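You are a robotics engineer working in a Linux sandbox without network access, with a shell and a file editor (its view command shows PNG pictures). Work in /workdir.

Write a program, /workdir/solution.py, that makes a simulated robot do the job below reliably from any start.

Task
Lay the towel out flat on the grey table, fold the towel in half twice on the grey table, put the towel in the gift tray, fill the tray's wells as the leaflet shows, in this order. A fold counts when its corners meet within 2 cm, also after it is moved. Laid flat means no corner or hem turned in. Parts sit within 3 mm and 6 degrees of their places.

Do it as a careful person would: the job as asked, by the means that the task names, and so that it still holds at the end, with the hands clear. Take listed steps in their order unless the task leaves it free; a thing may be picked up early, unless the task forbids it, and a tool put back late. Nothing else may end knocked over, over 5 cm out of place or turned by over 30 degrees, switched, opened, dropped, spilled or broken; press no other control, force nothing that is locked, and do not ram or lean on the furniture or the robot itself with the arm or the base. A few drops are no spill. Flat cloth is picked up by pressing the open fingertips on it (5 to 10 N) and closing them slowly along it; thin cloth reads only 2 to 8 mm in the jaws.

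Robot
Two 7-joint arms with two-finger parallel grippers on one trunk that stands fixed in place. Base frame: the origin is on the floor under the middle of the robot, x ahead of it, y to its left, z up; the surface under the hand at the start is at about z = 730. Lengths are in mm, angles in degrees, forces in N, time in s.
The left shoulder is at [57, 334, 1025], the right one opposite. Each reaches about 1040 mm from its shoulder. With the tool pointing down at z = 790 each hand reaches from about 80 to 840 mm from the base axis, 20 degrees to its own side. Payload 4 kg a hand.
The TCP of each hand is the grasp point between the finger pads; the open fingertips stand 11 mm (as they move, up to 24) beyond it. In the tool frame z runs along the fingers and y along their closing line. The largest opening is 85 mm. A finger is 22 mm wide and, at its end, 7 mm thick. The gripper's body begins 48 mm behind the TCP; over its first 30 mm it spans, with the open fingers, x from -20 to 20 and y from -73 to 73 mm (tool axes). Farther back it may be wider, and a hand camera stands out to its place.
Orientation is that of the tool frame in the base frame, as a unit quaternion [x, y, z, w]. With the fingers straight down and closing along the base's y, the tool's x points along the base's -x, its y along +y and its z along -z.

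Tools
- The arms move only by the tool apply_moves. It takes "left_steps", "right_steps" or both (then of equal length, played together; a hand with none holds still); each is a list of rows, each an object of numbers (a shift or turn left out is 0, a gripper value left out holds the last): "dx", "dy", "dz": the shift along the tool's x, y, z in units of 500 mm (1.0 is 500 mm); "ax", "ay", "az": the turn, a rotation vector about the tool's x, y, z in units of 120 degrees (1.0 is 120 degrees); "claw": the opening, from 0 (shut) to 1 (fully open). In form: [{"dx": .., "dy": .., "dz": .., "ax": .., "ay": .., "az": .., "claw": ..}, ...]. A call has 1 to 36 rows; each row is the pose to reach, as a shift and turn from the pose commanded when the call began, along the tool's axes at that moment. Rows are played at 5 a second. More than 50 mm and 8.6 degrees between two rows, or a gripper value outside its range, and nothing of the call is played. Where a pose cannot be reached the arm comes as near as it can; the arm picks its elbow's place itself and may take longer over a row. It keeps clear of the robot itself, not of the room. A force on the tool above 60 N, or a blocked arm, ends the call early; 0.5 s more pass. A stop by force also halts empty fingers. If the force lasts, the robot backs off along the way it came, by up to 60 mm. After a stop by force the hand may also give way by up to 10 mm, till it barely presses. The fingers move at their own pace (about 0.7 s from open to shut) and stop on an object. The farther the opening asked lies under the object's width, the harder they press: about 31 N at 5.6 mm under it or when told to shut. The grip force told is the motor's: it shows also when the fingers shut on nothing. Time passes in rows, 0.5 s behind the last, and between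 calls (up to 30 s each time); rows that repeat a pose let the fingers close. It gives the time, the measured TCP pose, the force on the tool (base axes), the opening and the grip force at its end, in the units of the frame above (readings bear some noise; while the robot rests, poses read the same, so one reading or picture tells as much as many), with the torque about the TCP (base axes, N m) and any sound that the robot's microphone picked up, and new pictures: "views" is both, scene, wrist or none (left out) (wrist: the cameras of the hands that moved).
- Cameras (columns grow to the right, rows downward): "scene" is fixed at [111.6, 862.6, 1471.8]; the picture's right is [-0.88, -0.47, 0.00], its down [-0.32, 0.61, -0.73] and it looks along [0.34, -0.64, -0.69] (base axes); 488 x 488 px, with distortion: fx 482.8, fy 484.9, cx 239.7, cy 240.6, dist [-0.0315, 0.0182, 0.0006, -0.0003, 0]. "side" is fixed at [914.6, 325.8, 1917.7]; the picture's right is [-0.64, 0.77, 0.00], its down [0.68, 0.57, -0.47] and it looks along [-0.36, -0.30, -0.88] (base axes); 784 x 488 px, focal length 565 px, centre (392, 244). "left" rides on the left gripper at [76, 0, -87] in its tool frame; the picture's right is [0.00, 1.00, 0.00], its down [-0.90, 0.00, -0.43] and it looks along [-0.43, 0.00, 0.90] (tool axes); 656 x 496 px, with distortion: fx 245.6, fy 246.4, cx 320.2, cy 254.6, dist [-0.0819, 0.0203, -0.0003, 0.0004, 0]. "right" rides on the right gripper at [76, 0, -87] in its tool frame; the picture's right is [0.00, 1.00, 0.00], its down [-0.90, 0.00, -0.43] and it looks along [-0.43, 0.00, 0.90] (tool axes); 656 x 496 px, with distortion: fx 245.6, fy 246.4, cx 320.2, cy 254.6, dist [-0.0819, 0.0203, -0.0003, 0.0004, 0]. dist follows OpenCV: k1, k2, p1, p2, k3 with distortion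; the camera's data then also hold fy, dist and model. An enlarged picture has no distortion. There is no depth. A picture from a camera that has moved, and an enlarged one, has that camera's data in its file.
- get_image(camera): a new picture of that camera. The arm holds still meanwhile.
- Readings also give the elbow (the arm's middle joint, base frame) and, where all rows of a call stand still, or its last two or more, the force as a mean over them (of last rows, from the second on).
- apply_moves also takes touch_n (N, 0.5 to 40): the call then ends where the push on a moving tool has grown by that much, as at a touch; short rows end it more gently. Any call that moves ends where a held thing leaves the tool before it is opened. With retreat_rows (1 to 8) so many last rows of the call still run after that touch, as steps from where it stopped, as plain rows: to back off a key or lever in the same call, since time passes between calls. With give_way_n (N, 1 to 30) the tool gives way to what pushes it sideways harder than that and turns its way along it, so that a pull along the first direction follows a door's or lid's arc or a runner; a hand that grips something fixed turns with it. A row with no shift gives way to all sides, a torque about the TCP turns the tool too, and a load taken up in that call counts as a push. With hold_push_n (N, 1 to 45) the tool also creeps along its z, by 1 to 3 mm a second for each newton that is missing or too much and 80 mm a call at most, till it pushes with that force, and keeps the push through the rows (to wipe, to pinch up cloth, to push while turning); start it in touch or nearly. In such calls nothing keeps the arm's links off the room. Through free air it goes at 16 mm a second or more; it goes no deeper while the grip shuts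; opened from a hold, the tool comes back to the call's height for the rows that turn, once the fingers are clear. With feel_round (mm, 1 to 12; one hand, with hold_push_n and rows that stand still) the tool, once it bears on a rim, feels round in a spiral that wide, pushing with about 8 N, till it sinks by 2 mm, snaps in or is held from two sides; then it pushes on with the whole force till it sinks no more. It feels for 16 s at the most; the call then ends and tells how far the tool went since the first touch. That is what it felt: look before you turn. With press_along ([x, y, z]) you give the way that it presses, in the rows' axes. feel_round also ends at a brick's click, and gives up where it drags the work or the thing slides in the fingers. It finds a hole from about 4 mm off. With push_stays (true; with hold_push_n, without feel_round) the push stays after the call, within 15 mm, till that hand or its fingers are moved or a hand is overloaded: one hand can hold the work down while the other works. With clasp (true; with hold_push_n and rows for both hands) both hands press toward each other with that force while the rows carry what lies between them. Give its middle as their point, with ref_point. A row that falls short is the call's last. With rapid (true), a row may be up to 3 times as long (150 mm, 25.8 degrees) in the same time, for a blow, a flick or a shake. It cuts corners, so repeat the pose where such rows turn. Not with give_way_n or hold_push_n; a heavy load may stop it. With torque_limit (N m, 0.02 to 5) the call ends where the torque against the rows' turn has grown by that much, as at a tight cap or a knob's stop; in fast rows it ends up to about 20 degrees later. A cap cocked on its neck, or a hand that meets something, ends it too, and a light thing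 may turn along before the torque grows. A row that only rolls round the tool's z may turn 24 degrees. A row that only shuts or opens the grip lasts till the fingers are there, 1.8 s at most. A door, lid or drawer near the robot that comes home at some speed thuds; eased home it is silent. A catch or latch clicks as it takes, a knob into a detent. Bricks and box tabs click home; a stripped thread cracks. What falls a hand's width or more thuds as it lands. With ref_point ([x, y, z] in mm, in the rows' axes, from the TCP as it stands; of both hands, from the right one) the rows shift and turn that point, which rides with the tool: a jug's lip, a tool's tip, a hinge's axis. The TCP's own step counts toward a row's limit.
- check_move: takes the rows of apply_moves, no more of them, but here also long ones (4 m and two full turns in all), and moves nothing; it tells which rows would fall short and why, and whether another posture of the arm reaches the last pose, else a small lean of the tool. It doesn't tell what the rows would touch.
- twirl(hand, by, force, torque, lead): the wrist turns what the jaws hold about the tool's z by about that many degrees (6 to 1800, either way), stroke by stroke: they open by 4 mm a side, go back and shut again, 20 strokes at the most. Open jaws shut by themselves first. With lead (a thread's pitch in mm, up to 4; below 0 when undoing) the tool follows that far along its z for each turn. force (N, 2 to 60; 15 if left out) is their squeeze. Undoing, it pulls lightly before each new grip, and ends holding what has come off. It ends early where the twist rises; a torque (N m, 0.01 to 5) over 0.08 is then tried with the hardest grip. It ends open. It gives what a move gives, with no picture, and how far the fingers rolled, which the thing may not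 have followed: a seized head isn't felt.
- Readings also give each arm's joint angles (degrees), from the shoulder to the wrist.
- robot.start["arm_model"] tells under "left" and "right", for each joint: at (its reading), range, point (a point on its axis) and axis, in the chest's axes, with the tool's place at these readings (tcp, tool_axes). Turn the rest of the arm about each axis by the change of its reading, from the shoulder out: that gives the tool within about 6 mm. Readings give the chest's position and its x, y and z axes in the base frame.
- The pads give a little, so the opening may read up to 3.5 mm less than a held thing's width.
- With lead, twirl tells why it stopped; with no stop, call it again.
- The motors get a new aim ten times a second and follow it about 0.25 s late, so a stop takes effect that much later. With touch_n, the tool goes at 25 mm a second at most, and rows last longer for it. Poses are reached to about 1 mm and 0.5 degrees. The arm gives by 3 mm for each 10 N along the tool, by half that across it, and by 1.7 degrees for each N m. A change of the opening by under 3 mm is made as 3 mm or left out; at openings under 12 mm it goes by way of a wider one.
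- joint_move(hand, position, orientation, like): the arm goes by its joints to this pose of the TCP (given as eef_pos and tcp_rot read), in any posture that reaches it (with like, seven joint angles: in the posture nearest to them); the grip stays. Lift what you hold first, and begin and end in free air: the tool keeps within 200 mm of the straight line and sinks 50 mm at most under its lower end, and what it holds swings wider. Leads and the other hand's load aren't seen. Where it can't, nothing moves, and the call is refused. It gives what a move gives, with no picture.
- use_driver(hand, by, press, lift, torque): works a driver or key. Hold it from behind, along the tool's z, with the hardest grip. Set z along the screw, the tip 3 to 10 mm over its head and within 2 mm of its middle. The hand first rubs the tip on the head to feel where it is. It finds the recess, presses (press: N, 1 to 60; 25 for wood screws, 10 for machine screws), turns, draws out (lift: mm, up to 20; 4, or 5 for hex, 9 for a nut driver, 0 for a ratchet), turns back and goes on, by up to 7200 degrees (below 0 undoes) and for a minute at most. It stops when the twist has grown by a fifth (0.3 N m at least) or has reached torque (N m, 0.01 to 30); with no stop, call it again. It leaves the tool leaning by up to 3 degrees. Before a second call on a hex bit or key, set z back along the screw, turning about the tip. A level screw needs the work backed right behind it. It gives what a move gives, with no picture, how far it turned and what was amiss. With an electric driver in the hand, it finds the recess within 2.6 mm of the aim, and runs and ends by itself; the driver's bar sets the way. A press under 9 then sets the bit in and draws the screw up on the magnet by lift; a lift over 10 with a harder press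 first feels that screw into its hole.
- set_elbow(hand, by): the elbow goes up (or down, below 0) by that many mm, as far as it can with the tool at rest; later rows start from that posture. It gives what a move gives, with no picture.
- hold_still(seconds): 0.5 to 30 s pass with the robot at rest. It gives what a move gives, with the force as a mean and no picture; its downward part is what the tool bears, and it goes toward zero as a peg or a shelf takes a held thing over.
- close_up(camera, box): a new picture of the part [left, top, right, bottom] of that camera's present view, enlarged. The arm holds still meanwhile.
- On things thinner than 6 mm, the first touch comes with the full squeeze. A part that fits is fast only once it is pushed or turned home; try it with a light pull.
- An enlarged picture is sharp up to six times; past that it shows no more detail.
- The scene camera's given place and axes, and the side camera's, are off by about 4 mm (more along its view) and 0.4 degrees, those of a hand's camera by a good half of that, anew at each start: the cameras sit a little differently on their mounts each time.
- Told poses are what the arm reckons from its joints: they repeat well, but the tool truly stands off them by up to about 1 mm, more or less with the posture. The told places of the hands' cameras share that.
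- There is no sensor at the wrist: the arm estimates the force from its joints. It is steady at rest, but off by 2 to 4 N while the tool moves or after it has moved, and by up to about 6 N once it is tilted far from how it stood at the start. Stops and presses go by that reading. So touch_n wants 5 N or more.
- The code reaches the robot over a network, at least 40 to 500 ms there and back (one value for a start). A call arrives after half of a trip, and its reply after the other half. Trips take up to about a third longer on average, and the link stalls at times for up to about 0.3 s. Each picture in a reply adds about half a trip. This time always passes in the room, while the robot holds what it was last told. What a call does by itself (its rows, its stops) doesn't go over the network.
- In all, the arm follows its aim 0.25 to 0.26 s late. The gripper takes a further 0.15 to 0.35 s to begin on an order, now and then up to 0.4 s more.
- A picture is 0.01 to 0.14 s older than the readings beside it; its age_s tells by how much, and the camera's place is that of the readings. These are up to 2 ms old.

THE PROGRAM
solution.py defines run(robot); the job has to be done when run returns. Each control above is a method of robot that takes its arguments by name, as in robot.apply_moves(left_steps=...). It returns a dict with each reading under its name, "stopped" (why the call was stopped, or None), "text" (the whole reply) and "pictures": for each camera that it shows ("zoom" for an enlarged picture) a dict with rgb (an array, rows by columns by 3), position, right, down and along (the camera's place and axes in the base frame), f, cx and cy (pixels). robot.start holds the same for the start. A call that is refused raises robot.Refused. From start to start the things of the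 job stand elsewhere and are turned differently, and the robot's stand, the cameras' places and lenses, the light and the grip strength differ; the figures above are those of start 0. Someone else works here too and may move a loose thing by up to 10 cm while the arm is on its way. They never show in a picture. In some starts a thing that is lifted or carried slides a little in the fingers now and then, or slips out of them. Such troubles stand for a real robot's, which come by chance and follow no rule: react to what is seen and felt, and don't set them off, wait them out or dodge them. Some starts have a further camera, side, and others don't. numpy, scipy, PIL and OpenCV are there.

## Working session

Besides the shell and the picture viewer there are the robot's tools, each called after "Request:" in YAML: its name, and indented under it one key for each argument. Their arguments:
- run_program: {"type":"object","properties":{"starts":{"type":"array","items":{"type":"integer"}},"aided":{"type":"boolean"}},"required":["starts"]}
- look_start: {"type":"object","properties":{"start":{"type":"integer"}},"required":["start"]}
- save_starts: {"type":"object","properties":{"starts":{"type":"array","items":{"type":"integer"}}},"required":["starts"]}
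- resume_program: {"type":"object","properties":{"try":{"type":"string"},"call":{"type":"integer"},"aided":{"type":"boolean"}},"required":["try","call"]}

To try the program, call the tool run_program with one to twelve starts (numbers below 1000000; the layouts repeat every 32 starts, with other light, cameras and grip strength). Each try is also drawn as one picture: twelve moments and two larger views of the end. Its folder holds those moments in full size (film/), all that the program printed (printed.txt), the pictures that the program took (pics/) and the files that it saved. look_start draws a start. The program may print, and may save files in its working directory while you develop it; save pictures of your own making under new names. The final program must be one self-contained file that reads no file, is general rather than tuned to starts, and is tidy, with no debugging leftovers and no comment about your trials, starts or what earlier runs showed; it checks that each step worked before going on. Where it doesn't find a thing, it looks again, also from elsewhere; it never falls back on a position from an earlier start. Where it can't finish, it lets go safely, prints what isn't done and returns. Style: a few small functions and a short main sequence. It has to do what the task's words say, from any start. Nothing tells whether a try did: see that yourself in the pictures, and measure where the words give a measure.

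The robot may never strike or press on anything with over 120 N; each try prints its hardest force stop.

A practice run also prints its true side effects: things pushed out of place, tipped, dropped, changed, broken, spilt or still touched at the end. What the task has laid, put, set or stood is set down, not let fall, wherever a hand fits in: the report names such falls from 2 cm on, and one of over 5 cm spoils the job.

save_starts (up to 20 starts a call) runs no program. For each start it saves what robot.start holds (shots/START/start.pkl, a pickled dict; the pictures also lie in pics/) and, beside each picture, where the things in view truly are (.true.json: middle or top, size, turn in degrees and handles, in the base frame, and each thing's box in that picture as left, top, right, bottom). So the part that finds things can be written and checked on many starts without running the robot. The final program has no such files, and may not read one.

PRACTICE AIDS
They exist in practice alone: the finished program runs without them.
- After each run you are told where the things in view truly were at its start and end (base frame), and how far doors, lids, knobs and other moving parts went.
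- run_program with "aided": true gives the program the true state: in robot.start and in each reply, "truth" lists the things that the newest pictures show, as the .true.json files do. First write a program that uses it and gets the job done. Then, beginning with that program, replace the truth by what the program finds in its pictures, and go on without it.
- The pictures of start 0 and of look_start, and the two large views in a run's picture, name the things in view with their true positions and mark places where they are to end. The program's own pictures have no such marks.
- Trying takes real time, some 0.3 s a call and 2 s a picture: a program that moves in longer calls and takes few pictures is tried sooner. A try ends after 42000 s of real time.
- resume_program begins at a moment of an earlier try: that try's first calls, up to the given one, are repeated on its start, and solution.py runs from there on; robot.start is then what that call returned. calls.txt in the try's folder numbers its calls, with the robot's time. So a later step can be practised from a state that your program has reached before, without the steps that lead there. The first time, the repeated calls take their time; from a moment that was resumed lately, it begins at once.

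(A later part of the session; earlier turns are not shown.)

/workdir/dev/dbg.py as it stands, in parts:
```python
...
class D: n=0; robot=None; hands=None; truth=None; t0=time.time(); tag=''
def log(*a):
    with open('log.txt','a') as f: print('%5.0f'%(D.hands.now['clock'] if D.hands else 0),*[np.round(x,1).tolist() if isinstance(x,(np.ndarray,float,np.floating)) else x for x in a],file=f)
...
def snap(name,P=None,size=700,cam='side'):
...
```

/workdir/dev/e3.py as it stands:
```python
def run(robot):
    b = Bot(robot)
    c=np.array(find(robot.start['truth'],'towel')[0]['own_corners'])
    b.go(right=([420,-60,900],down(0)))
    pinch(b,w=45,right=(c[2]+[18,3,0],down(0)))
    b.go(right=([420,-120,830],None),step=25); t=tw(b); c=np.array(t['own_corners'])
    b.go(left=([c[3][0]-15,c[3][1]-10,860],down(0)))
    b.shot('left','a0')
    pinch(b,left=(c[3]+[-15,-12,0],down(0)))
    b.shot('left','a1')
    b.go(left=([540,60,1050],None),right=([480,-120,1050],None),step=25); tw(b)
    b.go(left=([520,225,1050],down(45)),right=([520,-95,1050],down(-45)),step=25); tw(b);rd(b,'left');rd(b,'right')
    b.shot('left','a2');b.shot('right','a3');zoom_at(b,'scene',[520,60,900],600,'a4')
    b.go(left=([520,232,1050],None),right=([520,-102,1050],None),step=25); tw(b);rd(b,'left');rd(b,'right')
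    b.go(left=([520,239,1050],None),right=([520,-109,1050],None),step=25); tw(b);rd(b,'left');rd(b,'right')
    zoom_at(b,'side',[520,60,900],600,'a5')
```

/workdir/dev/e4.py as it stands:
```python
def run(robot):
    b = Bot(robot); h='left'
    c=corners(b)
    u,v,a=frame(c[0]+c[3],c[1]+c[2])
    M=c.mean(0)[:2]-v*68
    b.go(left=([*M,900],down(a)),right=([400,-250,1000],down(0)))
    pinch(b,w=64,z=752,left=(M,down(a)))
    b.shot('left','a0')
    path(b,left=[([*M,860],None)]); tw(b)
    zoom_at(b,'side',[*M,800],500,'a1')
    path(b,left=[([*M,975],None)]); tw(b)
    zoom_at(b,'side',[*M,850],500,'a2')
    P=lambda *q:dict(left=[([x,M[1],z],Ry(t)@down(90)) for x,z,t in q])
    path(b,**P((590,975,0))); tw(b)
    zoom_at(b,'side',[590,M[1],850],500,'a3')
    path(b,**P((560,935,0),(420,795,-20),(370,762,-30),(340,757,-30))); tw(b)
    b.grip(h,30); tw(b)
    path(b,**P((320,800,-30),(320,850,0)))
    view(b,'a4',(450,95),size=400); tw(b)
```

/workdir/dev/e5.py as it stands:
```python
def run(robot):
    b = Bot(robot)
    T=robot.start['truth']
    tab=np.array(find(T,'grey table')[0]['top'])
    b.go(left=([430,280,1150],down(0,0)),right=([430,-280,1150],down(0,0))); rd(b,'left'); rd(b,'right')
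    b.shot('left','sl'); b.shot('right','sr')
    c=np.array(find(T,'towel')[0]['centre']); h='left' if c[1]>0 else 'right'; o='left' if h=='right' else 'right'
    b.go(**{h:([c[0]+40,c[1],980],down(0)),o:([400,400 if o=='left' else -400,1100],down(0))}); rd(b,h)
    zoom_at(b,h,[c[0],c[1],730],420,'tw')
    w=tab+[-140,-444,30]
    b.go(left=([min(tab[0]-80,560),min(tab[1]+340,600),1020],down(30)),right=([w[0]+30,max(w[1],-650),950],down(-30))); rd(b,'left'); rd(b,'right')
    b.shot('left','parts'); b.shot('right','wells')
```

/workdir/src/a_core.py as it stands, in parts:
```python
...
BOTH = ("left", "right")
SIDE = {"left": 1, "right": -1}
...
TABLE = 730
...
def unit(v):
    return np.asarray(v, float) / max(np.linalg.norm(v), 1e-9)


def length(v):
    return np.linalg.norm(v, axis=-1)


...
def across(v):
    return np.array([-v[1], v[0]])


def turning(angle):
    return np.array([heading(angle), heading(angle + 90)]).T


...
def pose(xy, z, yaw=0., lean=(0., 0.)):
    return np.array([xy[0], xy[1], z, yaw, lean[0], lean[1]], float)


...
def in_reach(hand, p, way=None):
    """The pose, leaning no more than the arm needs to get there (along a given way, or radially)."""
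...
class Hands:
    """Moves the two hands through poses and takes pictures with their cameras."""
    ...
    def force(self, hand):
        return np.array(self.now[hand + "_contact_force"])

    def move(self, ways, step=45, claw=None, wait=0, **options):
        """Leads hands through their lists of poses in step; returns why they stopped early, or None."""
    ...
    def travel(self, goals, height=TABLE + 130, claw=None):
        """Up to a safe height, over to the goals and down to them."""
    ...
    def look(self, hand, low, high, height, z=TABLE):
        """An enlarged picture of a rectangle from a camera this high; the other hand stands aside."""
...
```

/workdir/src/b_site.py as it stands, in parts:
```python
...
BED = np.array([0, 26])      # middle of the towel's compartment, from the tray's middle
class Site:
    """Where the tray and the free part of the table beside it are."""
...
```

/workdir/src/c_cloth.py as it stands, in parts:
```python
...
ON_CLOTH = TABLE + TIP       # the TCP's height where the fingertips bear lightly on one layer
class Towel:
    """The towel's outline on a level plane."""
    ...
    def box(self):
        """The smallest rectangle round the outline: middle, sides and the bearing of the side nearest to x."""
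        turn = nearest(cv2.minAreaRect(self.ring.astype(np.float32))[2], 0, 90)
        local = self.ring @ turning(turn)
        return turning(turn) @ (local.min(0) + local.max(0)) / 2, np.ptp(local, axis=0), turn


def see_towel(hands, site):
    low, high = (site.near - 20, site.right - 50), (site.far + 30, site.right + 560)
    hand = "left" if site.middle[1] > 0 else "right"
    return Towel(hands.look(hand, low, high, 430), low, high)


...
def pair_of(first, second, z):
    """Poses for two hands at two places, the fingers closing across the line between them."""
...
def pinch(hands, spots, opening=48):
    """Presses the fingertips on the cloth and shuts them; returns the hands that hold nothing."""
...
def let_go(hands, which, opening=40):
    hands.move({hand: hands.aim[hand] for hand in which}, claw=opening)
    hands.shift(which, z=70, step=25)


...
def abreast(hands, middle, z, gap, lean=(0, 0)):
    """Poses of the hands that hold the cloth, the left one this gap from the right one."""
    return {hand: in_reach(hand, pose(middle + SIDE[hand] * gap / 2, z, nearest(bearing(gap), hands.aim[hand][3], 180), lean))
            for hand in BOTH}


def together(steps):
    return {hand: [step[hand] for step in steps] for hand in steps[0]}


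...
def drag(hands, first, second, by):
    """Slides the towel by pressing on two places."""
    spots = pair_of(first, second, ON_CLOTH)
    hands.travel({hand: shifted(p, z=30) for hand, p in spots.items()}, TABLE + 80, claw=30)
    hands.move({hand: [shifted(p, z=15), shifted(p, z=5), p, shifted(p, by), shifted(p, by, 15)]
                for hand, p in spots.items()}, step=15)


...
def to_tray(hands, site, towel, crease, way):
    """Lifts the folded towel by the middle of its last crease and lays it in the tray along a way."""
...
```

```bash
cd /workdir && cat src/d_seeparts.py src/e_parts.py; cat dev/dbg.py dev/x1.py dev/build.sh dev/tm.py
```

```text
# ---------------------------------------------------------------- seeing the parts

class Part:
    """A spool, block or soap bar: its middle, the bearing of its first side, and its sides with the upright one last."""

    def __init__(self, kind, xy, turn, size, threads=()):
        self.kind, self.xy, self.turn, self.size, self.threads = kind, xy, turn, size, list(threads)

    @property
    def name(self):
        return max(SPOOLS, key=self.threads.count) if self.threads else self.kind


def onto(cam, points, z):
    """Where points appear on a level plane."""
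    rays = points - cam["position"]
    return cam["position"][:2] + rays[:, :2] * (z - cam["position"][2]) / rays[:, 2:]


def fit_block(plan, patch, kind):
    """The block, standing or lying, whose outline best covers a patch."""
    ways = heading(np.arange(0, 360, 7.5))
    ring = plan.places(outline(patch))
    extent, fits = (ring @ ways).max(0), []
    for size in {tuple(np.roll(SIZE[kind], k)) for k in range(3)}:
        box = np.array(list(itertools.product((-.5, .5), (-.5, .5), (0, 1)))) * size

        def misfit(v):
            corners = np.column_stack([v[:2] + box[:, :2] @ turning(v[2]).T, TABLE + box[:, 2]])
            return np.append((onto(plan.cam, corners, plan.z) @ ways).max(0) + v[3] - extent, 2 * v[3])

        turn = min(range(0, 180, 6), key=lambda a: abs(misfit(np.array([*ring.mean(0), a, 0]))).sum())
        fit = optimize.least_squares(misfit, [*ring.mean(0), turn, 0], loss="soft_l1", f_scale=.5)
        fits.append((abs(fit.fun).mean() + .5 * (size != SIZE[kind]), Part(kind, fit.x[:2], fit.x[2], size)))
    return min(fits, key=lambda fit: fit[0])


def blocks_in(cam, low, high):
    plan = Plan(cam, low, high, TABLE + 22, 1.5)
    _, red, blue = tints(plan.rgb)
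    colours = {"cedar": (red > .15) & (blue < 0) & (-blue < 1.3 * red), "soap": (blue > .12) & (red > .04)}
    for kind, mask in colours.items():
        for patch in blobs(morph(morph(mask & plan.seen, cv2.MORPH_CLOSE, 2), cv2.MORPH_OPEN, 1), 900):
            error, part = fit_block(plan, patch, kind)
            if error < 3:
                yield part


def thread_of(plan, xy):
    """The colour of a standing spool's thread, if the camera sees past its flange."""
    facing = bearing(plan.cam["position"][:2] - xy)
    points = np.array([[*(xy + 12 * heading(facing + a)), TABLE + z] for a in (-30, 0, 30) for z in range(8, 36, 3)])
    places = onto(plan.cam, points, plan.z)
    places = places[length(places - xy) > 18]
    if len(places) < 6:
        return []
    red, blue = (np.median(plan.at(image, places)) for image in tints(plan.rgb)[1:])
    return ["teal" if red < -.12 else "yellow" if blue < -.5 else "cream"]


def spools_in(cam, low, high):
    """Standing spools, known by the dark bore in their bright flange."""
    plan = Plan(cam, low, high, TABLE + SIZE["teal"][2], 2)
    bright, red, blue = tints(plan.rgb)
    smooth = cv2.GaussianBlur(bright, (0, 0), 1.5)
    ring = np.zeros((45, 45), np.uint8)
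    cv2.circle(ring, (22, 22), 19, 1, 5)
    flange = cv2.erode(smooth, ring)
    depth = (flange - smooth) * (flange > -.25) * (cv2.dilate(abs(red), ring) < .2) * (cv2.dilate(blue, ring) < .15)
    for row, column in np.argwhere((depth > .28) & (depth == cv2.dilate(depth, disc(24))) & plan.seen):
        around = np.s_[max(row - 14, 0):row + 15, max(column - 14, 0):column + 15]
        weight = np.clip(flange[row, column] - depth[row, column] / 2 - smooth[around], 0, depth[row, column] / 4)
        xy = np.average(plan.xy[around].reshape(-1, 2), axis=0, weights=weight.ravel())
        yield Part("spool", xy, 0, SIZE["teal"], thread_of(plan, xy))


def parts_in(cam, low, high):
    return [*spools_in(cam, low, high), *blocks_in(cam, low, high)]


# ---------------------------------------------------------------- handling the parts

def survey(hands, site, wanted):
    """The loose parts on the table, looked for from more places till the wanted ones are there."""
    found = []
    mid, end = site.right + 470, site.left + 15
    views = [(x, y) for y in (mid, mid - 130, site.right + 150) for x in (site.near + 140, site.near + 420)]
    for x, y in views:
        low, high = np.array([x - 165, y - 200]), np.array([x + 165, min(end, y + 260)])
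        hand = "left" if y > -150 else "right"
        for part in parts_in(hands.look(hand, low, high, 400), low, high):
            twin = next((old for old in found if length(old.xy - part.xy) < 20), None)
            if twin:
                twin.threads += part.threads
            elif part.xy[0] > site.near and (part.xy[0] < site.far or part.xy[1] > site.right + 340):
                found.append(part)
        names = [part.name for part in found]
        if all(names.count(name) >= wanted.count(name) for name in wanted):
            break
    return found


def grip_pose(hand, part, others, depth):
    """The grip from above that keeps the fingers farthest from other parts."""
    easy = easy_yaw(hand, part.xy)
    if part.kind == "spool":
        yaws = easy + np.arange(-90, 90, 15)
    else:
        turns = (0, 90) if part.size[0] == part.size[1] else (90 * (part.size[0] < part.size[1]),)
        yaws = [nearest(part.turn + turn, easy, 180) for turn in turns]

    def placed(yaw):
        return in_reach(hand, pose(part.xy, TABLE + part.size[2] - depth + TIP, yaw), heading(yaw))

    def merit(yaw):
        fingers = [part.xy + side * 28 * heading(yaw + 90) for side in (1, -1)]
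        room = min([60] + [length(other.xy - f) - max(other.size[:2]) / 2 for other in others for f in fingers])
        return min(room, 30) - abs(yaw - easy) / 20 - length(placed(yaw)[4:]) / 2

    p = placed(max(yaws, key=merit))
    return p + pose(-TIP * axes(p)[:2, 2], -TIP * (1 + axes(p)[2, 2]))


def pick(hands, hand, part, others, depth):
    """Looks at a part from just above it and grips it; returns the pose of the grip, or None."""
    for _ in range(4):
        hands.travel({hand: shifted(grip_pose(hand, part, others, depth), z=90)}, claw=85)
        low, high = part.xy - 70, part.xy + 70
        seen = [p for p in parts_in(hands.zoom(hand, low, high, TABLE + 25), low, high) if p.kind == part.kind]
        seen = min(seen, key=lambda p: length(p.xy - part.xy), default=None)
        if seen is None or length(seen.xy - part.xy) > 30:
            return None
        moved = length(seen.xy - part.xy)
        part.xy, part.turn, part.size = seen.xy, seen.turn, seen.size
        if moved < 12:
            break
    width, goal = min(part.size[:2]), grip_pose(hand, part, others, depth)
    hands.move({hand: [shifted(goal, z=depth + 30), shifted(goal, z=depth + 10)]}, claw=width + 22)
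    if not hands.move({hand: goal}, step=12):
        hands.grip([hand], width - 8)
        if abs(hands.width(hand) - width + 1) < 4:
            return goal
    let_go(hands, [hand], width + 22)


def carry(hands, hand, part, others, xy, turn=None):
    """Stands a part somewhere else on the table."""
    grip = pick(hands, hand, part, others, 28)
    if grip is None:
        return False
    yaw = grip[3] + bearing(xy - SHOULDER[hand][:2]) - bearing(part.xy - SHOULDER[hand][:2])
    if turn is not None:
        yaw = nearest(grip[3] + turn - part.turn, easy_yaw(hand, xy), 180)
    spin = turning(yaw - grip[3])
    goal = pose(xy + spin @ (grip[:2] - part.xy), grip[2], yaw, spin @ grip[4:])
    stopped = hands.move({hand: [shifted(grip, z=20), shifted(grip, z=62), shifted(goal, z=62), shifted(goal, z=20),
                                 shifted(goal, z=6), shifted(goal, z=.5)]}, wait=1)
    let_go(hands, [hand], min(part.size[:2]) + 20)
    part.xy, part.turn = xy, part.turn + yaw - grip[3]
    return not stopped


def in_the_way(site, xy):
    return xy[1] < site.right + 560 and xy[0] < site.far + 70


def clear_room(hands, site):
    """Stands the parts aside that are where the towel is to lie."""
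    parts = survey(hands, site, [name for name, _ in WELLS])
    for _ in range(12):
        part = next((p for p in parts if in_the_way(site, p.xy)), None)
        if part is None:
            return
        others = [p for p in parts if p is not part]
        places = [np.array([x, y]) for x in np.arange(site.near + 50, site.near + 560, 15)
                  for y in np.arange(site.right + 380, site.left - 45, 15)]
        places = [xy for xy in places if not in_the_way(site, xy - 20) and 290 < length(xy - SHOULDER["left"][:2]) < 700]
        xy = max(places, key=lambda xy: min([80] + [length(xy - p.xy) for p in others]) - length(xy - part.xy) / 30)
        if not carry(hands, "left", part, others, xy):
            parts = survey(hands, site, [name for name, _ in WELLS])
    raise Failed("no room was made for the towel")


# ---- debug wrapper (never part of the final program)
import pickle, time, functools
class D: n=0; robot=None; hands=None; truth=None; t0=time.time(); tag=''
def log(*a):
    with open('log.txt','a') as f: print('%5.0f'%(D.hands.now['clock'] if D.hands else 0),*[np.round(x,1).tolist() if isinstance(x,(np.ndarray,float,np.floating)) else x for x in a],file=f)
def true(name,cam='scene'):
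    r=D.robot.get_image(camera=cam); return [t for t in r.get('truth') or [] if name in t['name']]
def ttowel(tag=''):
    t=[t for t in D.truth or [] if t['name']=='towel']
    if t: log('  TRUE',tag,np.array(t[0]['own_corners']).astype(int).tolist(),t[0]['lies_open'],t[0]['top_z']); return np.array(t[0]['own_corners'])
def snap(name,P=None,size=700,cam='side'):
    if P is None: r=D.robot.get_image(camera=cam); p=r['pictures'][cam]
    else:
        if not hasattr(D,cam): setattr(D,cam,D.robot.get_image(camera=cam)['pictures'][cam])
        c=getattr(D,cam); px=project(c,np.array(P,float)); H,W=c['rgb'].shape[:2]
        s=min(size*c['f']/((np.array(P)-c['position'])@c['along'])/2,W/2-1); sy=s*H/W
        x=np.clip(px[0],s,W-s-1);y=np.clip(px[1],sy,H-sy-1)
        r=D.robot.close_up(camera=cam,box=[int(v) for v in(x-s,y-sy,x+s,y+sy)]); p=r['pictures']['zoom']
    D.truth=r.get('truth'); D.n+=1; cv2.imwrite('s%02d_%s.jpg'%(D.n,name),p['rgb'][...,::-1]); ttowel(name)
class Spy:
    def __init__(s,r): s.r=r; s.start=r.start; s.Refused=r.Refused; s.calls=0
    def __getattr__(s,k):
        f=getattr(s.r,k)
        def g(**a):
            r=f(**a); s.calls+=1
            if r.get('truth') and r.get('pictures'): D.truth=r['truth']
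            if r.get('stopped'): log('  STOP',r['stopped'][:130],'at',np.array(r['left_eef_pos']),np.array(r['right_eef_pos']))
            return r
        return g
def keep(kind,**k):
    D.n+=1; name='s%02d_%s'%(D.n,kind); pickle.dump(dict(k,truth=D.truth),open(name+'.pkl','wb')); return name
def wrap(name,after):
    f=globals()[name]
    def g(*a,**k):
        r=f(*a,**k); after(r,*a,**k); return r
    globals()[name]=g
_hi=Hands.__init__
def _hinit(s,r): _hi(s,r); D.hands=s
Hands.__init__=_hinit
_pl=Hands.play
def _play(s,rows,*a):
    r=_pl(s,rows,*a)
    if r=='fell short': log('  SHORT',*[x for h in rows for x in(h,rows[h][-1],s.aim[h])],s.now['text'][:330].replace('\n',' '))
    return r
Hands.play=_play
def gaps():
    c=[t for t in D.truth or [] if t['name']=='towel']
    if c:
        c=np.array(c[0]['own_corners']); log('  GAPS',{'%d%d'%(i,j):int(length(c[i]-c[j])) for i in range(4) for j in range(i+1,4) if length(c[i]-c[j])<150})
_ti=Towel.__init__
def _tinit(s,cam,*a,**k):
    name=keep('towel',cam=cam,args=a); _ti(s,cam,*a,**k); s.name=name
    im=s.plan.rgb[...,::-1].copy(); cv2.polylines(im,[outline(s.mask)],True,(0,0,255))
    c=ttowel(name+' call %d'%D.robot.calls)
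    for i,q in enumerate(c if c is not None else []): cv2.circle(im,tuple(int(v) for v in q[:2]-s.plan.low),4,[(255,0,255),(0,255,255),(255,0,0),(0,255,0)][i],-1)
    s.im=im; cv2.imwrite(name+'.jpg',im.transpose(1,0,2)); b=s.box(); log('  box',b[0],b[1],b[2],'area %.3f'%(s.area/293/410)); gaps()
Towel.__init__=_tinit
def _tips(r,t,*a):
    for q in r: cv2.circle(t.im,tuple(int(v) for v in q-t.plan.low),10,(0,0,255),2)
    cv2.imwrite(t.name+'.jpg',t.im.transpose(1,0,2))
wrap('best_tips',_tips)
wrap('pinch',lambda r,h,spots,*a,**k:log('pinch',*[x for n in spots for x in(n[0],spots[n][[0,1,3,4,5]],'w',h.width(n),'F',h.force(n)[2])]))
wrap('stretch',lambda r,h:log('stretch',r,h.force('left'),h.force('right'),h.width('left'),h.width('right')))
_pi=parts_in
def parts_in(cam,low,high):
    name=keep('parts',cam=cam,args=(low,high)); r=_pi(cam,low,high); o=[]
    T=[t for t in D.truth or [] if any(k in t['name'] for k in('spool','cedar','soap'))]
    for p in r:
        t=min(T,key=lambda t:length(p.xy-t['centre'][:2]),default=None)
        o.append('%s(%d,%d)'%(p.name,*p.xy)+('' if t is None else '[%s %.0f]'%(t['name'][:2],length(p.xy-t['centre'][:2]))))
    log(name,' '.join(o)); return r
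wrap('pick',lambda r,h,hand,p,*a:log('pick',hand,p.name,r,h.width(hand)))
_run=run
def run(robot):
    D.robot=Spy(robot)
    try: _run(D.robot)
    finally: log('END real %.0f'%(time.time()-D.t0))
def run(robot):
    hands=Hands(robot); site=Site(hands); log('site',site.tray,site.near,site.far,site.right,site.left)
    clear_room(hands,site)
    clean=np.zeros(2); towel=see_towel(hands,site)
    for k in range(4):
        clean=spread(hands,site,towel,clean); towel=see_towel(hands,site)
        if towel.area>.96*293*410: break
    else: return
    m=towel.box()[0]
    if ORDER(site)=='X':
        fold(hands,towel,-X,np.array([site.near+120,m[1]]),1); towel=see_towel(hands,site); m=towel.box()[0]
        fold(hands,towel,-Y,np.array([m[0],m[1]-100]),2); towel=see_towel(hands,site)
        to_tray(hands,site,towel,-Y,-X)
    else:
        fold(hands,towel,-Y,np.array([m[0],m[1]-100]),1); towel=see_towel(hands,site); m=towel.box()[0]
        fold(hands,towel,-X,np.array([site.near+120,m[1]]),2); towel=see_towel(hands,site)
        to_tray(hands,site,towel,-X,-Y)
    c=site.in_tray(BED); Towel(hands.look('right',c-180,c+180,330),c-180,c+180,TABLE+12)
def ORDER(site): return 'X' if round((site.right+187)/50-.1)%2 else 'Y'
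#!/bin/bash
# build.sh main.py [nodebug]
cd /workdir; cat src/a_core.py src/b_site.py src/c_cloth.py src/d_seeparts.py src/e_parts.py $1 > solution.py
[ -z "$2" ] && cat dev/dbg.py >> solution.py
python3 -c "import ast;ast.parse(open('solution.py').read())"
import sys,glob,cv2,re
from mont import mont
run,pat,scale=sys.argv[1],sys.argv[2],float(sys.argv[3]); sl=eval('slice(%s)'%sys.argv[4]) if len(sys.argv)>4 else slice(None)
R=sorted(glob.glob(f'/workdir/runs/{run}_start*'),key=lambda d:int(d.split('start')[-1]))
if len(sys.argv)>5: R=[d for d in R if d.split('start')[-1] in sys.argv[5].split(',')]
F=[sorted(glob.glob(f'{d}/s*{pat}*.jpg'),key=lambda f:int(re.search(r'/s(\d+)',f)[1]))[sl] for d in R]; n=max(map(len,F)); import numpy as np
ims=[];lab=[]
for d,f in zip(R,F):
    for i in range(n):
        ims.append(f[i] if i<len(f) else np.zeros((10,10,3),np.uint8)); lab.append(d.split('start')[-1]+' '+f[i].split('/')[-1][:-4] if i<len(f) else '')
cols=n if len(R)>1 else min(n,int(1600/610/scale))
while cols*2*610*scale<1650 and len(R)>1: cols*=2
mont(ims,cols,scale,'/workdir/dev/m.png',lab)
```

View /workdir/start0/pics/000_side.png

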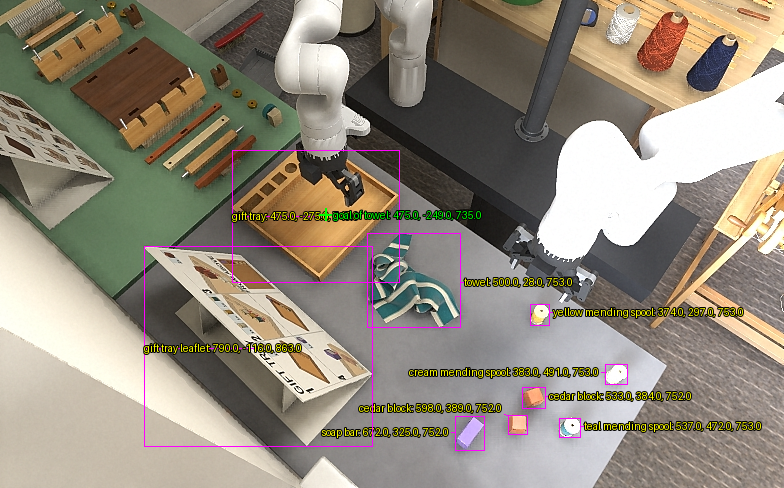

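```bash
cd /workdir; ls runs/018_start1 runs/018_start1/film | head -70; cat runs/018_start1/log.txt; cat runs/018_start1/printed.txt | head; cat dev/mont.py
```

```text
runs/018_start1:
calls.txt
film
film.png
log.txt
pics
printed.txt
s01_parts.pkl
s02_parts.pkl
s03_parts.pkl
s04_parts.pkl
s05_parts.pkl
s06_parts.pkl
s07_parts.pkl
s08_parts.pkl
s09_parts.pkl
s10_towel.jpg
s10_towel.pkl
s11_towel.jpg
s11_towel.pkl
s12_towel.jpg
s12_towel.pkl
s13_towel.jpg
s13_towel.pkl
s14_hang.jpg
s15_towel.jpg
s15_towel.pkl
s16_hang.jpg
s17_towel.jpg
s17_towel.pkl
s18_towel.pkl
solution.py

runs/018_start1/film:
00_0s.png
01_19s.png
02_35s.png
03_52s.png
04_70s.png
05_87s.png
06_102s.png
07_123s.png
08_148s.png
09_185s.png
10_227s.png
11_264s.png
    8 site [480.0, -378.0, 0.0] 282.0 636.0 -235.0 471.0
   10 s01_parts yellow(346,288)[ye 1] spool(533,305)[te 2] cedar(346,436)[ce 3]
   13 s02_parts cream(632,308)[cr 1] cedar(621,220)[ce 1] soap(708,176)[so 2]
   16 s03_parts yellow(346,290)[ye 3] teal(533,307)[te 3]
   19 s04_parts yellow(346,288)[ye 1]
   25 pick left yellow [346.7, 288.9, 772.5, 171.1, 0.0, 0.0] 29.9
   32 s05_parts teal(531,306)[te 1]
   38 pick left teal [531.7, 306.2, 772.5, 176.6, 0.0, 0.0] 29.6
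   38   STOP stopped in row 6 (left hand): the held thing left the tool; the commanded pose is now the measured one at [526.6, 356.3, 800.0] [479.9, -300.2, 1130.6]
   46 s06_parts teal(531,332)[te 1] yellow(346,356)[ye 2] cedar(346,436)[ce 3]
   50 s07_parts cream(632,308)[cr 1] cedar(621,221)[ce 1] soap(709,176)[so 1]
   52 s08_parts cream(632,308)[cr 1]
   59 pick left cream [632.8, 308.6, 772.5, 177.5, 0.0, 0.0] 29.9
   67 s09_parts cedar(622,222)[ce 1]
   73 pick left cedar [622.7, 222.1, 770.5, 132.7, 0.0, 0.0] 28.1
   82   TRUE s10_towel call 52 [[573, 53, 731], [525, -92, 731], [456, -161, 741], [654, -21, 731]] 0.2 801.0
   82   box [570.2, -70.9] [165.7, 265.7] -15.8 area 0.179
   82   GAPS {'03': 109, '12': 98, '13': 147}
   94 pinch l [552.0, 36.0, 253.1, 0.0, 0.0] w 3.6 F 9.6 r [490.0, -168.0, -286.9, 0.0, 0.0] w 6.8 F 9.2
   98   STOP stopped in row 10 (left hand): the force on the tool changed by as much as was asked; the commanded pose now lies on the row's lin at [459.0, 201.1, 1099.8] [458.5, -180.3, 1100.6]
  102 stretch 375.4 [0.9, -3.6, 0.8] [0.4, 2.4, 0.5] 3.1 4.4
  115   TRUE s11_towel call 64 [[631, 224, 731], [445, -34, 740], [578, -184, 739], [494, 104, 731]] 0.4 776.0
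  115   box [555.0, 24.0] [220.0, 460.0] 0.0 area 0.458
  115   GAPS {'13': 146}
  129 pinch l [610.0, 222.0, 242.8, 0.0, 0.0] w 2.9 F 3.6 r [477.0, -37.0, -297.2, 0.0, 0.0] w 3.6 F 9.1
  133   STOP stopped in row 6 (right hand): the force on the tool changed by as much as was asked; the commanded pose now lies on the row's lin at [458.4, 196.2, 1100.5] [459.4, -177.6, 1099.7]
  136 stretch 367.8 [0.1, -1.7, 0.2] [0.4, 1.4, -0.1] 2.9 2.9
  148   TRUE s12_towel call 75 [[606, 207, 731], [585, -190, 741], [438, -180, 731], [445, 219, 731]] 0.7 753.0
  148   box [524.3, 11.0] [229.4, 426.4] -2.7 area 0.738
  148   GAPS {'12': 147}
  161 pinch l [474.0, 203.0, 265.4, 0.0, 0.0] w 2.9 F 10.1 r [444.0, -172.0, -274.6, 0.0, 0.0] w 3.1 F 9.4
  165   STOP stopped in row 3 (right hand): the force on the tool changed by as much as was asked; the commanded pose now lies on the row's lin at [459.3, 213.2, 1099.1] [459.3, -193.0, 1099.7]
  166 stretch 400.2 [-0.2, -1.2, 1.4] [-0.4, 2.5, -0.7] 2.9 2.9
  185   TRUE s13_towel call 88 [[583, 204, 731], [557, -204, 731], [274, -188, 716], [294, 219, 731]] 1.0 743.0
  185   box [428.4, 7.9] [291.0, 420.1] -3.1 area 0.982
  185   GAPS {}
  198 pinch l [438.9, 203.6, 266.9, 0.0, 0.0] w 2.9 F 6.4 r [417.9, -187.9, -273.1, 0.0, 0.0] w 2.9 F 6.5
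  201   TRUE hang [[617, 212, 770], [604, -200, 786], [615, -196, 755], [616, 218, 769]] 0.1 915.0
  212   TRUE s15_towel call 99 [[544, 212, 733], [528, -202, 731], [558, -195, 731], [542, 218, 733]] 0.5 745.0
  212   box [477.9, 6.1] [164.8, 428.1] -0.1 area 0.532
  212   GAPS {'03': 6, '12': 30}
  227 pinch l [546.3, 6.0, 179.9, 0.0, 0.0] w 3.6 F 6.3 r [409.5, 6.3, -0.1, 0.0, 0.0] w 2.3 F 6.8
  232   TRUE hang [[558, 200, 795], [546, 149, 796], [545, 150, 778], [548, 195, 777]] 0.1 991.0
  246   TRUE s17_towel call 109 [[568, 85, 736], [551, 49, 732], [547, 84, 731], [565, 97, 731]] 0.2 759.0
  246   box [483.3, -0.1] [151.8, 217.4] -6.8 area 0.258
  246   GAPS {'01': 40, '02': 21, '03': 13, '12': 35, '13': 50, '23': 22}
  250   SHORT right [473.3, -84.2, 796.0, -186.8, 0.0, 0.0] [467.2, -103.8, 867.3, -186.4, -0.1, -0.2] clock: 250.1 left_eef_pos: [452.6, 21.6, 1072.4] left_tcp_rot: [1.0, 0.0, -0.002, -0.004] left_contact_force: [-0.2, 0.2, 0.4] left_moment: [-0.17, -0.01, -0.04] left_width: 84.8 left_gripper_force: 0.1 left_joint angles: [23.1, 29.0, -27.2, 66.4, 12.9, 87.8, -47.8] left_elbow: [247.1, 257.0, 1393.9] right_eef_pos: [467.2, -103.
  254   SHORT right [473.3, -84.2, 756.0, -186.8, 0.0, 0.0] [470.7, -93.6, 820.3, -186.4, -0.2, -0.2] clock: 253.9 left_eef_pos: [452.7, 21.5, 1072.2] left_tcp_rot: [1.0, 0.0, -0.002, -0.004] left_contact_force: [0.0, 0.5, 0.6] left_moment: [-0.21, 0.02, -0.06] left_width: 84.8 left_gripper_force: 0.0 left_joint angles: [23.1, 29.0, -27.2, 66.4, 12.9, 87.8, -47.8] left_elbow: [247.9, 256.9, 1394.1] right_eef_pos: [470.7, -93.6, 
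  257 pinch r [473.3, -84.2, -186.8, 0.0, 0.0] w 0.0 F 0.4
  263 END real 580
Traceback (most recent call last):
  File "solution.py", line 849, in run
    try: _run(D.robot)
         ~~~~^^^^^^^^^
  File "solution.py", line 772, in run
    c=site.in_tray(BED); Towel(hands.look('right',c-180,c+180,330),c-180,c+180,TABLE+12)
import cv2,sys,numpy as np
def mont(files,cols,scale,out,labels=None):
    ims=[]
    for i,f in enumerate(files):
        im=cv2.imread(f) if isinstance(f,str) else f
        im=cv2.resize(im,None,fx=scale,fy=scale,interpolation=cv2.INTER_AREA if scale<1 else cv2.INTER_CUBIC)
        cv2.putText(im,str(labels[i]) if labels else (f.split('/')[-1] if isinstance(f,str) else str(i)),(4,16),0,0.5,(0,0,255),1,cv2.LINE_AA)
        ims.append(im)
    h=max(i.shape[0] for i in ims);w=max(i.shape[1] for i in ims)
    rows=(len(ims)+cols-1)//cols
    M=np.zeros((rows*h,cols*w,3),np.uint8)
    for i,im in enumerate(ims):
        M[i//cols*h:i//cols*h+im.shape[0],i%cols*w:i%cols*w+im.shape[1]]=im
    cv2.imwrite(out,M)
if __name__=='__main__':
    mont(sys.argv[4:],int(sys.argv[2]),float(sys.argv[3]),sys.argv[1])
```

```bash
cd /workdir/dev && python3 tm.py 018 "" 0.5 "-6,None" 1,4 ; grep -n "opening\|claw" e3.py e4.py e5.py | head -30; tail -5 ../runs/018_start1/calls.txt; sed -n 84,90p ../runs/018_start1/calls.txt | cut -c1-200
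```

```text
112 257.0 s apply_moves
113 258.5 s apply_moves
114 259.9 s apply_moves
115 263.4 s apply_moves
116 263.6 s close_up
84 175.7 s apply_moves
85 178.7 s apply_moves
86 181.0 s apply_moves
87 184.9 s apply_moves
88 185.1 s close_up
89 189.8 s apply_moves
90 191.5 s apply_moves
```

View /workdir/dev/m.png

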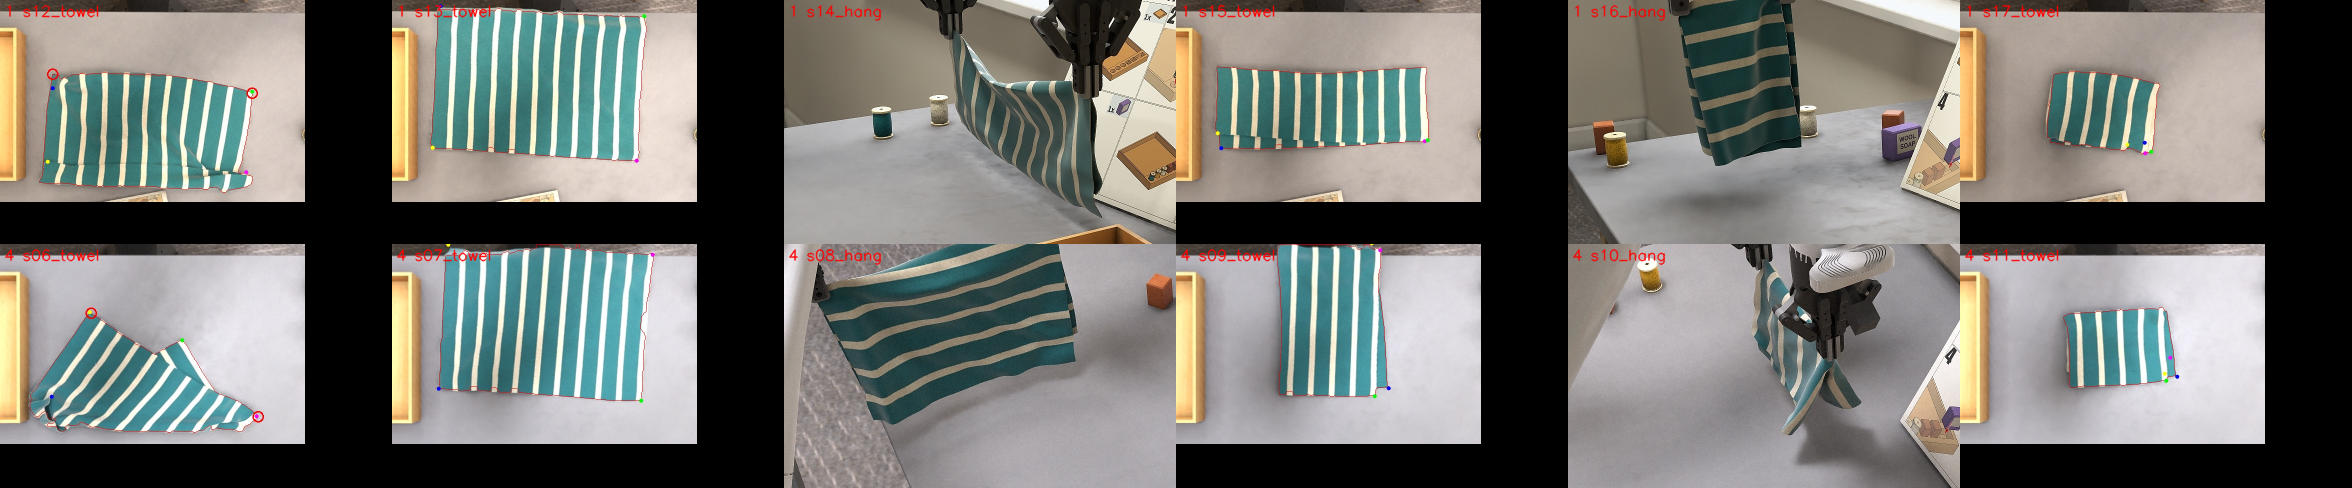

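```bash
cd /workdir && cat > dev/x2.py <<'EOF'
class S:
    tray=np.array([480.,-378,0]); near=282; far=636; right=-235; left=471; middle=np.array([459,10.])
    in_tray=Site.in_tray
def tc():
    return np.array([t for t in D.truth if t['name']=='towel'][0]['own_corners'],float)[:,:2]
def aside(hands,hand,y):
    hands.travel({hand:in_reach(hand,pose((400,y+380*SIDE[hand]),TABLE+260,180*SIDE[hand]))})
def fold2(hands,a,b,drop,way,end,layers,opening,inward,pull):
    u=unit(a-b)
    if pinch(hands,pair_of(a-u*inward,b+u*inward,ON_CLOTH-2.5+layers),opening): log('empty')
    middle=(a+b)/2
    gap=hands.aim["left"][:2]-hands.aim["right"][:2]
    gap=across(way)*np.sign(gap@across(way))*(length(gap)+pull)
    hands.move(together([abreast(hands,middle,ON_CLOTH+drop+25,gap),abreast(hands,end-way*(drop+55),ON_CLOTH+drop+25,gap)]),step=25,wait=3)
    log('F',hands.force('left'),hands.force('right'))
    snap('hang',[*(end-way*drop),TABLE+100],500,'scene')
    path=[(drop+30,drop-5,0),(60,35,20),(20,8,25),(0,2,25)]
    hands.move(together([abreast(hands,end-way*back,ON_CLOTH+up,gap,-way*lean) for back,up,lean in path]),step=25)
    let_go(hands,BOTH,30)
def run(robot):
    hands=Hands(robot); site=S()
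    drag(hands,np.array([520,170.]),np.array([500,-160.]),55*X)
    towel=see_towel(hands,site); c=tc()
    fold2(hands,(c[0]+c[3])/2,(c[1]+c[2])/2,146,-X,np.array([site.near+120,10]),1,48,14,10)
    towel=see_towel(hands,site)
    m,size,turn=towel.box(); h=turning(turn)[:,0]*size[0]/2
    c=tc(); m[1]=c[:,1].mean()
    fold2(hands,m+h,m-h,205,-Y,np.array([m[0],m[1]-100]),2,48,14,4)
    towel=see_towel(hands,site); aside(hands,'left',0)
    to_tray(hands,site,towel,-Y,-X)
    c=site.in_tray(BED); Towel(hands.look('right',c-180,c+180,330),c-180,c+180,TABLE+12)
EOF
sed -i 's/    try: _run(D.robot)/    try: _run(D.robot)\n    except Exception as e:\n        import traceback; log("CRASH",repr(e),[(f.name,f.lineno) for f in traceback.extract_tb(e.__traceback__)][-4:])/' dev/dbg.py; sed -i "s/cam='side')/cam='scene')/" dev/dbg.py; dev/build.sh dev/x2.py
```

```text
(no output)
```

Request:
resume_program:
  try: "018_start1"
  call: 88
  aided: true

```text
start 1: the program ran to its end; ended at 292 s after 41 calls; force stops 0; side effects: none; picture: runs/019_start1/film.png
truly, at the start (base frame, mm): towel middle [557.0, -58.0, 751.0], its own corners [[573.0, 53.0, 731.0], [525.0, -92.0, 731.0], [456.0, -161.0, 741.0], [654.0, -21.0, 731.0]], 20% lying open; grey table top [615.0, -45.0, 730.0], turned -90.0 degrees; gift tray top [475.0, -349.0, 735.0], turned -90.0 degrees; cedar block middle [347.0, 434.0, 752.0], turned 171.0 degrees; cedar block middle [622.0, 221.0, 752.0], turned 43.0 degrees; soap bar middle [709.0, 178.0, 752.0], turned -76.0 degrees; teal mending spool middle [532.0, 305.0, 753.0], turned -134.0 degrees; yellow mending spool middle [347.0, 288.0, 753.0], turned -57.0 degrees; cream mending spool middle [633.0, 308.0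, 753.0], turned 132.0 degrees; gift tray middle [475.0, -375.0, 745.0], turned -90.0 degrees; gift tray leaflet middle [774.0, -142.0, 863.0], turned -79.0 degrees
truly, at the end (base frame, mm): towel middle [467.0, -350.0, 741.0], its own corners [[556.0, -412.0, 751.0], [548.0, -403.0, 736.0], [573.0, -418.0, 736.0], [576.0, -357.0, 741.0]], 27% lying open; grey table top [615.0, -45.0, 730.0], turned -90.0 degrees; gift tray top [475.0, -349.0, 735.0], turned -90.0 degrees; cedar block middle [347.0, 434.0, 752.0], turned 171.0 degrees; cedar block middle [738.0, 264.0, 752.0], turned 48.0 degrees; soap bar middle [709.0, 178.0, 752.0], turned -76.0 degrees; teal mending spool middle [530.0, 332.0, 753.0], turned -128.0 degrees; yellow mending spool middle [347.0, 355.0, 753.0], turned -44.0 degrees; cream mending spool middle [632.0, 354.0, 753.0], turned 137.0 degrees; gift tray middle [475.0, -375.0, 745.0], turned -90.0 degrees; stretcher middle [530.0, -632.0, 747.0], turned 0.0 degrees; hand wheel middle [350.0, -660.0, 761.0], turned 90.0 degrees; gift tray leaflet middle [774.0, -142.0, 863.0], turned -79.0 degrees; loom beam middle [524.0, -690.0, 743.0], turned -90.0 degrees
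```

```bash
cd /workdir/dev && rm -f m.png; ls ../runs | tail -1; cat ../runs/019*/log.txt | cut -c1-200; python3 tm.py 019 "" 0.65
```

```text
019_start1
  197   TRUE s01_towel call 5 [[634, 203, 731], [610, -203, 731], [317, -190, 731], [345, 221, 731]] 1.0 738.0
  197   box [475.6, 6.6] [299.6, 421.1] -3.7 area 1.017
  197   GAPS {}
  211 pinch l [488.6, 198.0, 266.4, 0.0, 0.0] w 2.9 F 8.7 r [464.4, -182.5, -273.6, 0.0, 0.0] w 2.9 F 8.2
  215 F [-0.1, 0.2, 2.1] [-1.0, -0.6, 0.7]
  215   TRUE hang [[613, 217, 770], [610, -194, 768], [609, -198, 770], [613, 215, 767]] 0.1 914.0
  225   TRUE s03_towel call 16 [[541, 217, 732], [544, -196, 731], [542, -197, 731], [545, 213, 731]] 0.5 740.0
  225   box [472.4, 10.0] [150.9, 424.7] -0.3 area 0.521
  225   GAPS {'03': 5, '12': 2}
  238 pinch l [533.8, 8.9, 179.7, 0.0, 0.0] w 5.2 F 5.3 r [410.9, 9.6, -0.3, 0.0, 0.0] w 3.6 F 5.8
  244 F [-2.6, 0.1, 0.6] [1.7, -0.4, 1.1]
  244   TRUE hang [[535, 189, 767], [537, 146, 771], [534, 148, 766], [536, 188, 765]] 0.1 974.0
  258   TRUE s05_towel call 27 [[544, 111, 736], [549, 100, 734], [544, 108, 733], [546, 111, 734]] 0.3 744.0
  258   box [472.5, 8.3] [152.0, 214.0] -0.3 area 0.267
  258   GAPS {'01': 12, '02': 4, '03': 2, '12': 9, '13': 11, '23': 3}
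  271 pinch r [472.1, -74.7, -180.3, 0.0, 0.0] w 8.1 F 6.3
  274   TRUE hang [[523, 30, 831], [522, -12, 801], [524, -11, 803], [486, 23, 814]] 0.1 1024.0
  292   TRUE s07_towel call 41 [[556, -412, 751], [548, -403, 736], [573, -418, 736], [576, -357, 741]] 0.3 766.0
  292   box [472.5, -338.0] [215.0, 180.0] 0.0 area 0.276
  292   GAPS {'01': 19, '02': 23, '03': 59, '12': 29, '13': 54, '23': 61}
  292 END real 684
```

View /workdir/dev/m.png

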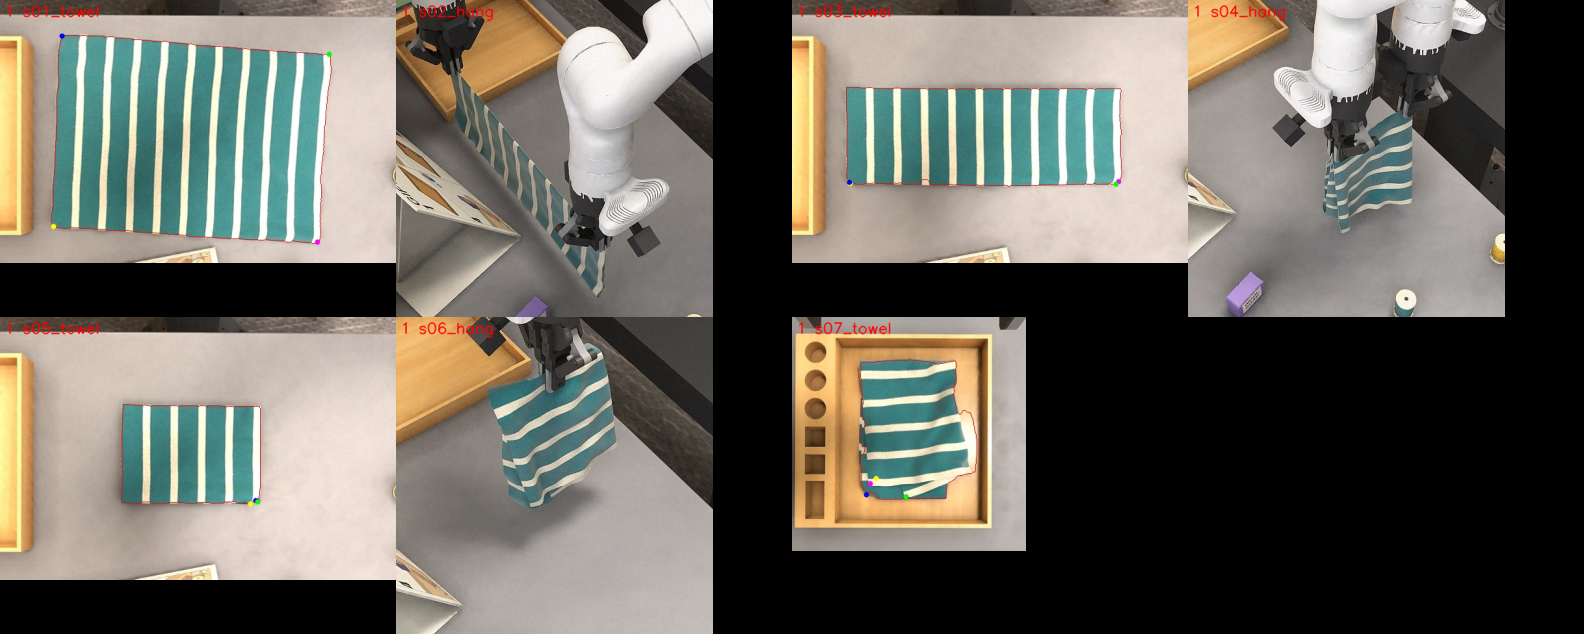

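```bash
cd /workdir && python3 - <<'EOF'
s=open('dev/x2.py').read()
s=s[:s.index('def run')]
open('dev/xh.py','w').write(s)
open('dev/x3.py','w').write('''
NODE,OPEN,PRESS,LIFT,LEAN=2,48,0,75,20
def run(robot):
    hands=Hands(robot); site=S(); aside(hands,'left',0)
    xy=np.array([472,-97+29.3*NODE]); yaw=-180
    pinch(hands,{'right':pose(xy,ON_CLOTH+1.5-PRESS,yaw)},OPEN)
    end=site.in_tray(BED)-Y*(102-29.3*NODE-10)
    z=ON_CLOTH+LIFT
    hands.move({'right':[pose(xy-20*Y,ON_CLOTH+20,yaw),pose(xy-60*Y,z,yaw,-Y*LEAN),pose((end[0],site.right-20),z,yaw,-Y*LEAN)]},step=15)
    snap('hang',[end[0],site.right,TABLE+30],400)
    hands.move({'right':[pose(end-20*Y,z,yaw,-Y*LEAN),pose(end-30*Y,ON_CLOTH+40,yaw,-Y*LEAN),pose(end-15*Y,ON_CLOTH+10,yaw)]},step=15)
    snap('down',[*end,TABLE+30],400)
    hands.move({'right':pose(end,ON_CLOTH+8,yaw)},claw=50,wait=4)
    let_go(hands,['right'],50)
    c=site.in_tray(BED); Towel(hands.look('right',c-180,c+180,330),c-180,c+180,TABLE+12)
''')
EOF
cat dev/xh.py dev/x3.py > /tmp/m.py; dev/build.sh /tmp/m.py
```

```text
(no output)
```

Request:
resume_program:
  try: "019_start1"
  call: 27
  aided: true

```text
start 1: the program ran to its end; ended at 68 s after 15 calls; force stops 0; side effects: none; picture: runs/020_start1/film.png
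truly, at the start (base frame, mm): towel middle [557.0, -58.0, 751.0], its own corners [[573.0, 53.0, 731.0], [525.0, -92.0, 731.0], [456.0, -161.0, 741.0], [654.0, -21.0, 731.0]], 20% lying open; grey table top [615.0, -45.0, 730.0], turned -90.0 degrees; gift tray top [475.0, -349.0, 735.0], turned -90.0 degrees; cedar block middle [347.0, 434.0, 752.0], turned 171.0 degrees; cedar block middle [622.0, 221.0, 752.0], turned 43.0 degrees; soap bar middle [709.0, 178.0, 752.0], turned -76.0 degrees; teal mending spool middle [532.0, 305.0, 753.0], turned -134.0 degrees; yellow mending spool middle [347.0, 288.0, 753.0], turned -57.0 degrees; cream mending spool middle [633.0, 308.0, 753.0], turned 132.0 degrees; gift tray middle [475.0, -375.0, 745.0], turned -90.0 degrees; gift tray leaflet middle [774.0, -142.0, 863.0], turned -79.0 degrees
truly, at the end (base frame, mm): towel middle [557.0, -58.0, 751.0], its own corners [[573.0, 53.0, 731.0], [525.0, -92.0, 731.0], [456.0, -161.0, 741.0], [654.0, -21.0, 731.0]], 20% lying open; grey table top [615.0, -45.0, 730.0], turned -90.0 degrees; gift tray top [475.0, -349.0, 735.0], turned -90.0 degrees; cedar block middle [347.0, 434.0, 752.0], turned 171.0 degrees; cedar block middle [622.0, 221.0, 752.0], turned 43.0 degrees; soap bar middle [709.0, 178.0, 752.0], turned -76.0 degrees; teal mending spool middle [530.0, 332.0, 753.0], turned -128.0 degrees; yellow mending spool middle [347.0, 355.0, 753.0], turned -44.0 degrees; cream mending spool middle [633.0, 308.0, 753.0], turned 132.0 degrees; gift tray middle [475.0, -375.0, 745.0], turned -90.0 degrees; stretcher middle [530.0, -632.0, 747.0], turned 0.0 degrees; hand wheel middle [350.0, -660.0, 761.0], turned 90.0 degrees; gift tray leaflet middle [774.0,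 -142.0, 863.0], turned -79.0 degrees; loom beam middle [524.0, -690.0, 743.0], turned -90.0 degrees
```

```bash
cd /workdir/dev && rm -f m.png; ls ../runs | tail -1; cat ../runs/020*/log.txt | cut -c1-200; python3 mont.py m.png 3 0.8 ../runs/020*/s*.jpg
```

```text
020_start1
   52 pinch r [472.0, -38.4, -180.0, 0.0, 0.0] w 0.0 F 2.0
   57   TRUE hang [[573, 53, 731], [525, -92, 731], [456, -161, 741], [654, -21, 731]] 0.2 801.0
   61   TRUE down [[573, 53, 731], [525, -92, 731], [456, -161, 741], [654, -21, 731]] 0.2 801.0
   68 CRASH Failed('the towel was not found') [('run', 864), ('run', 788), ('_tinit', 840), ('__init__', 384)]
   68 END real 42
```

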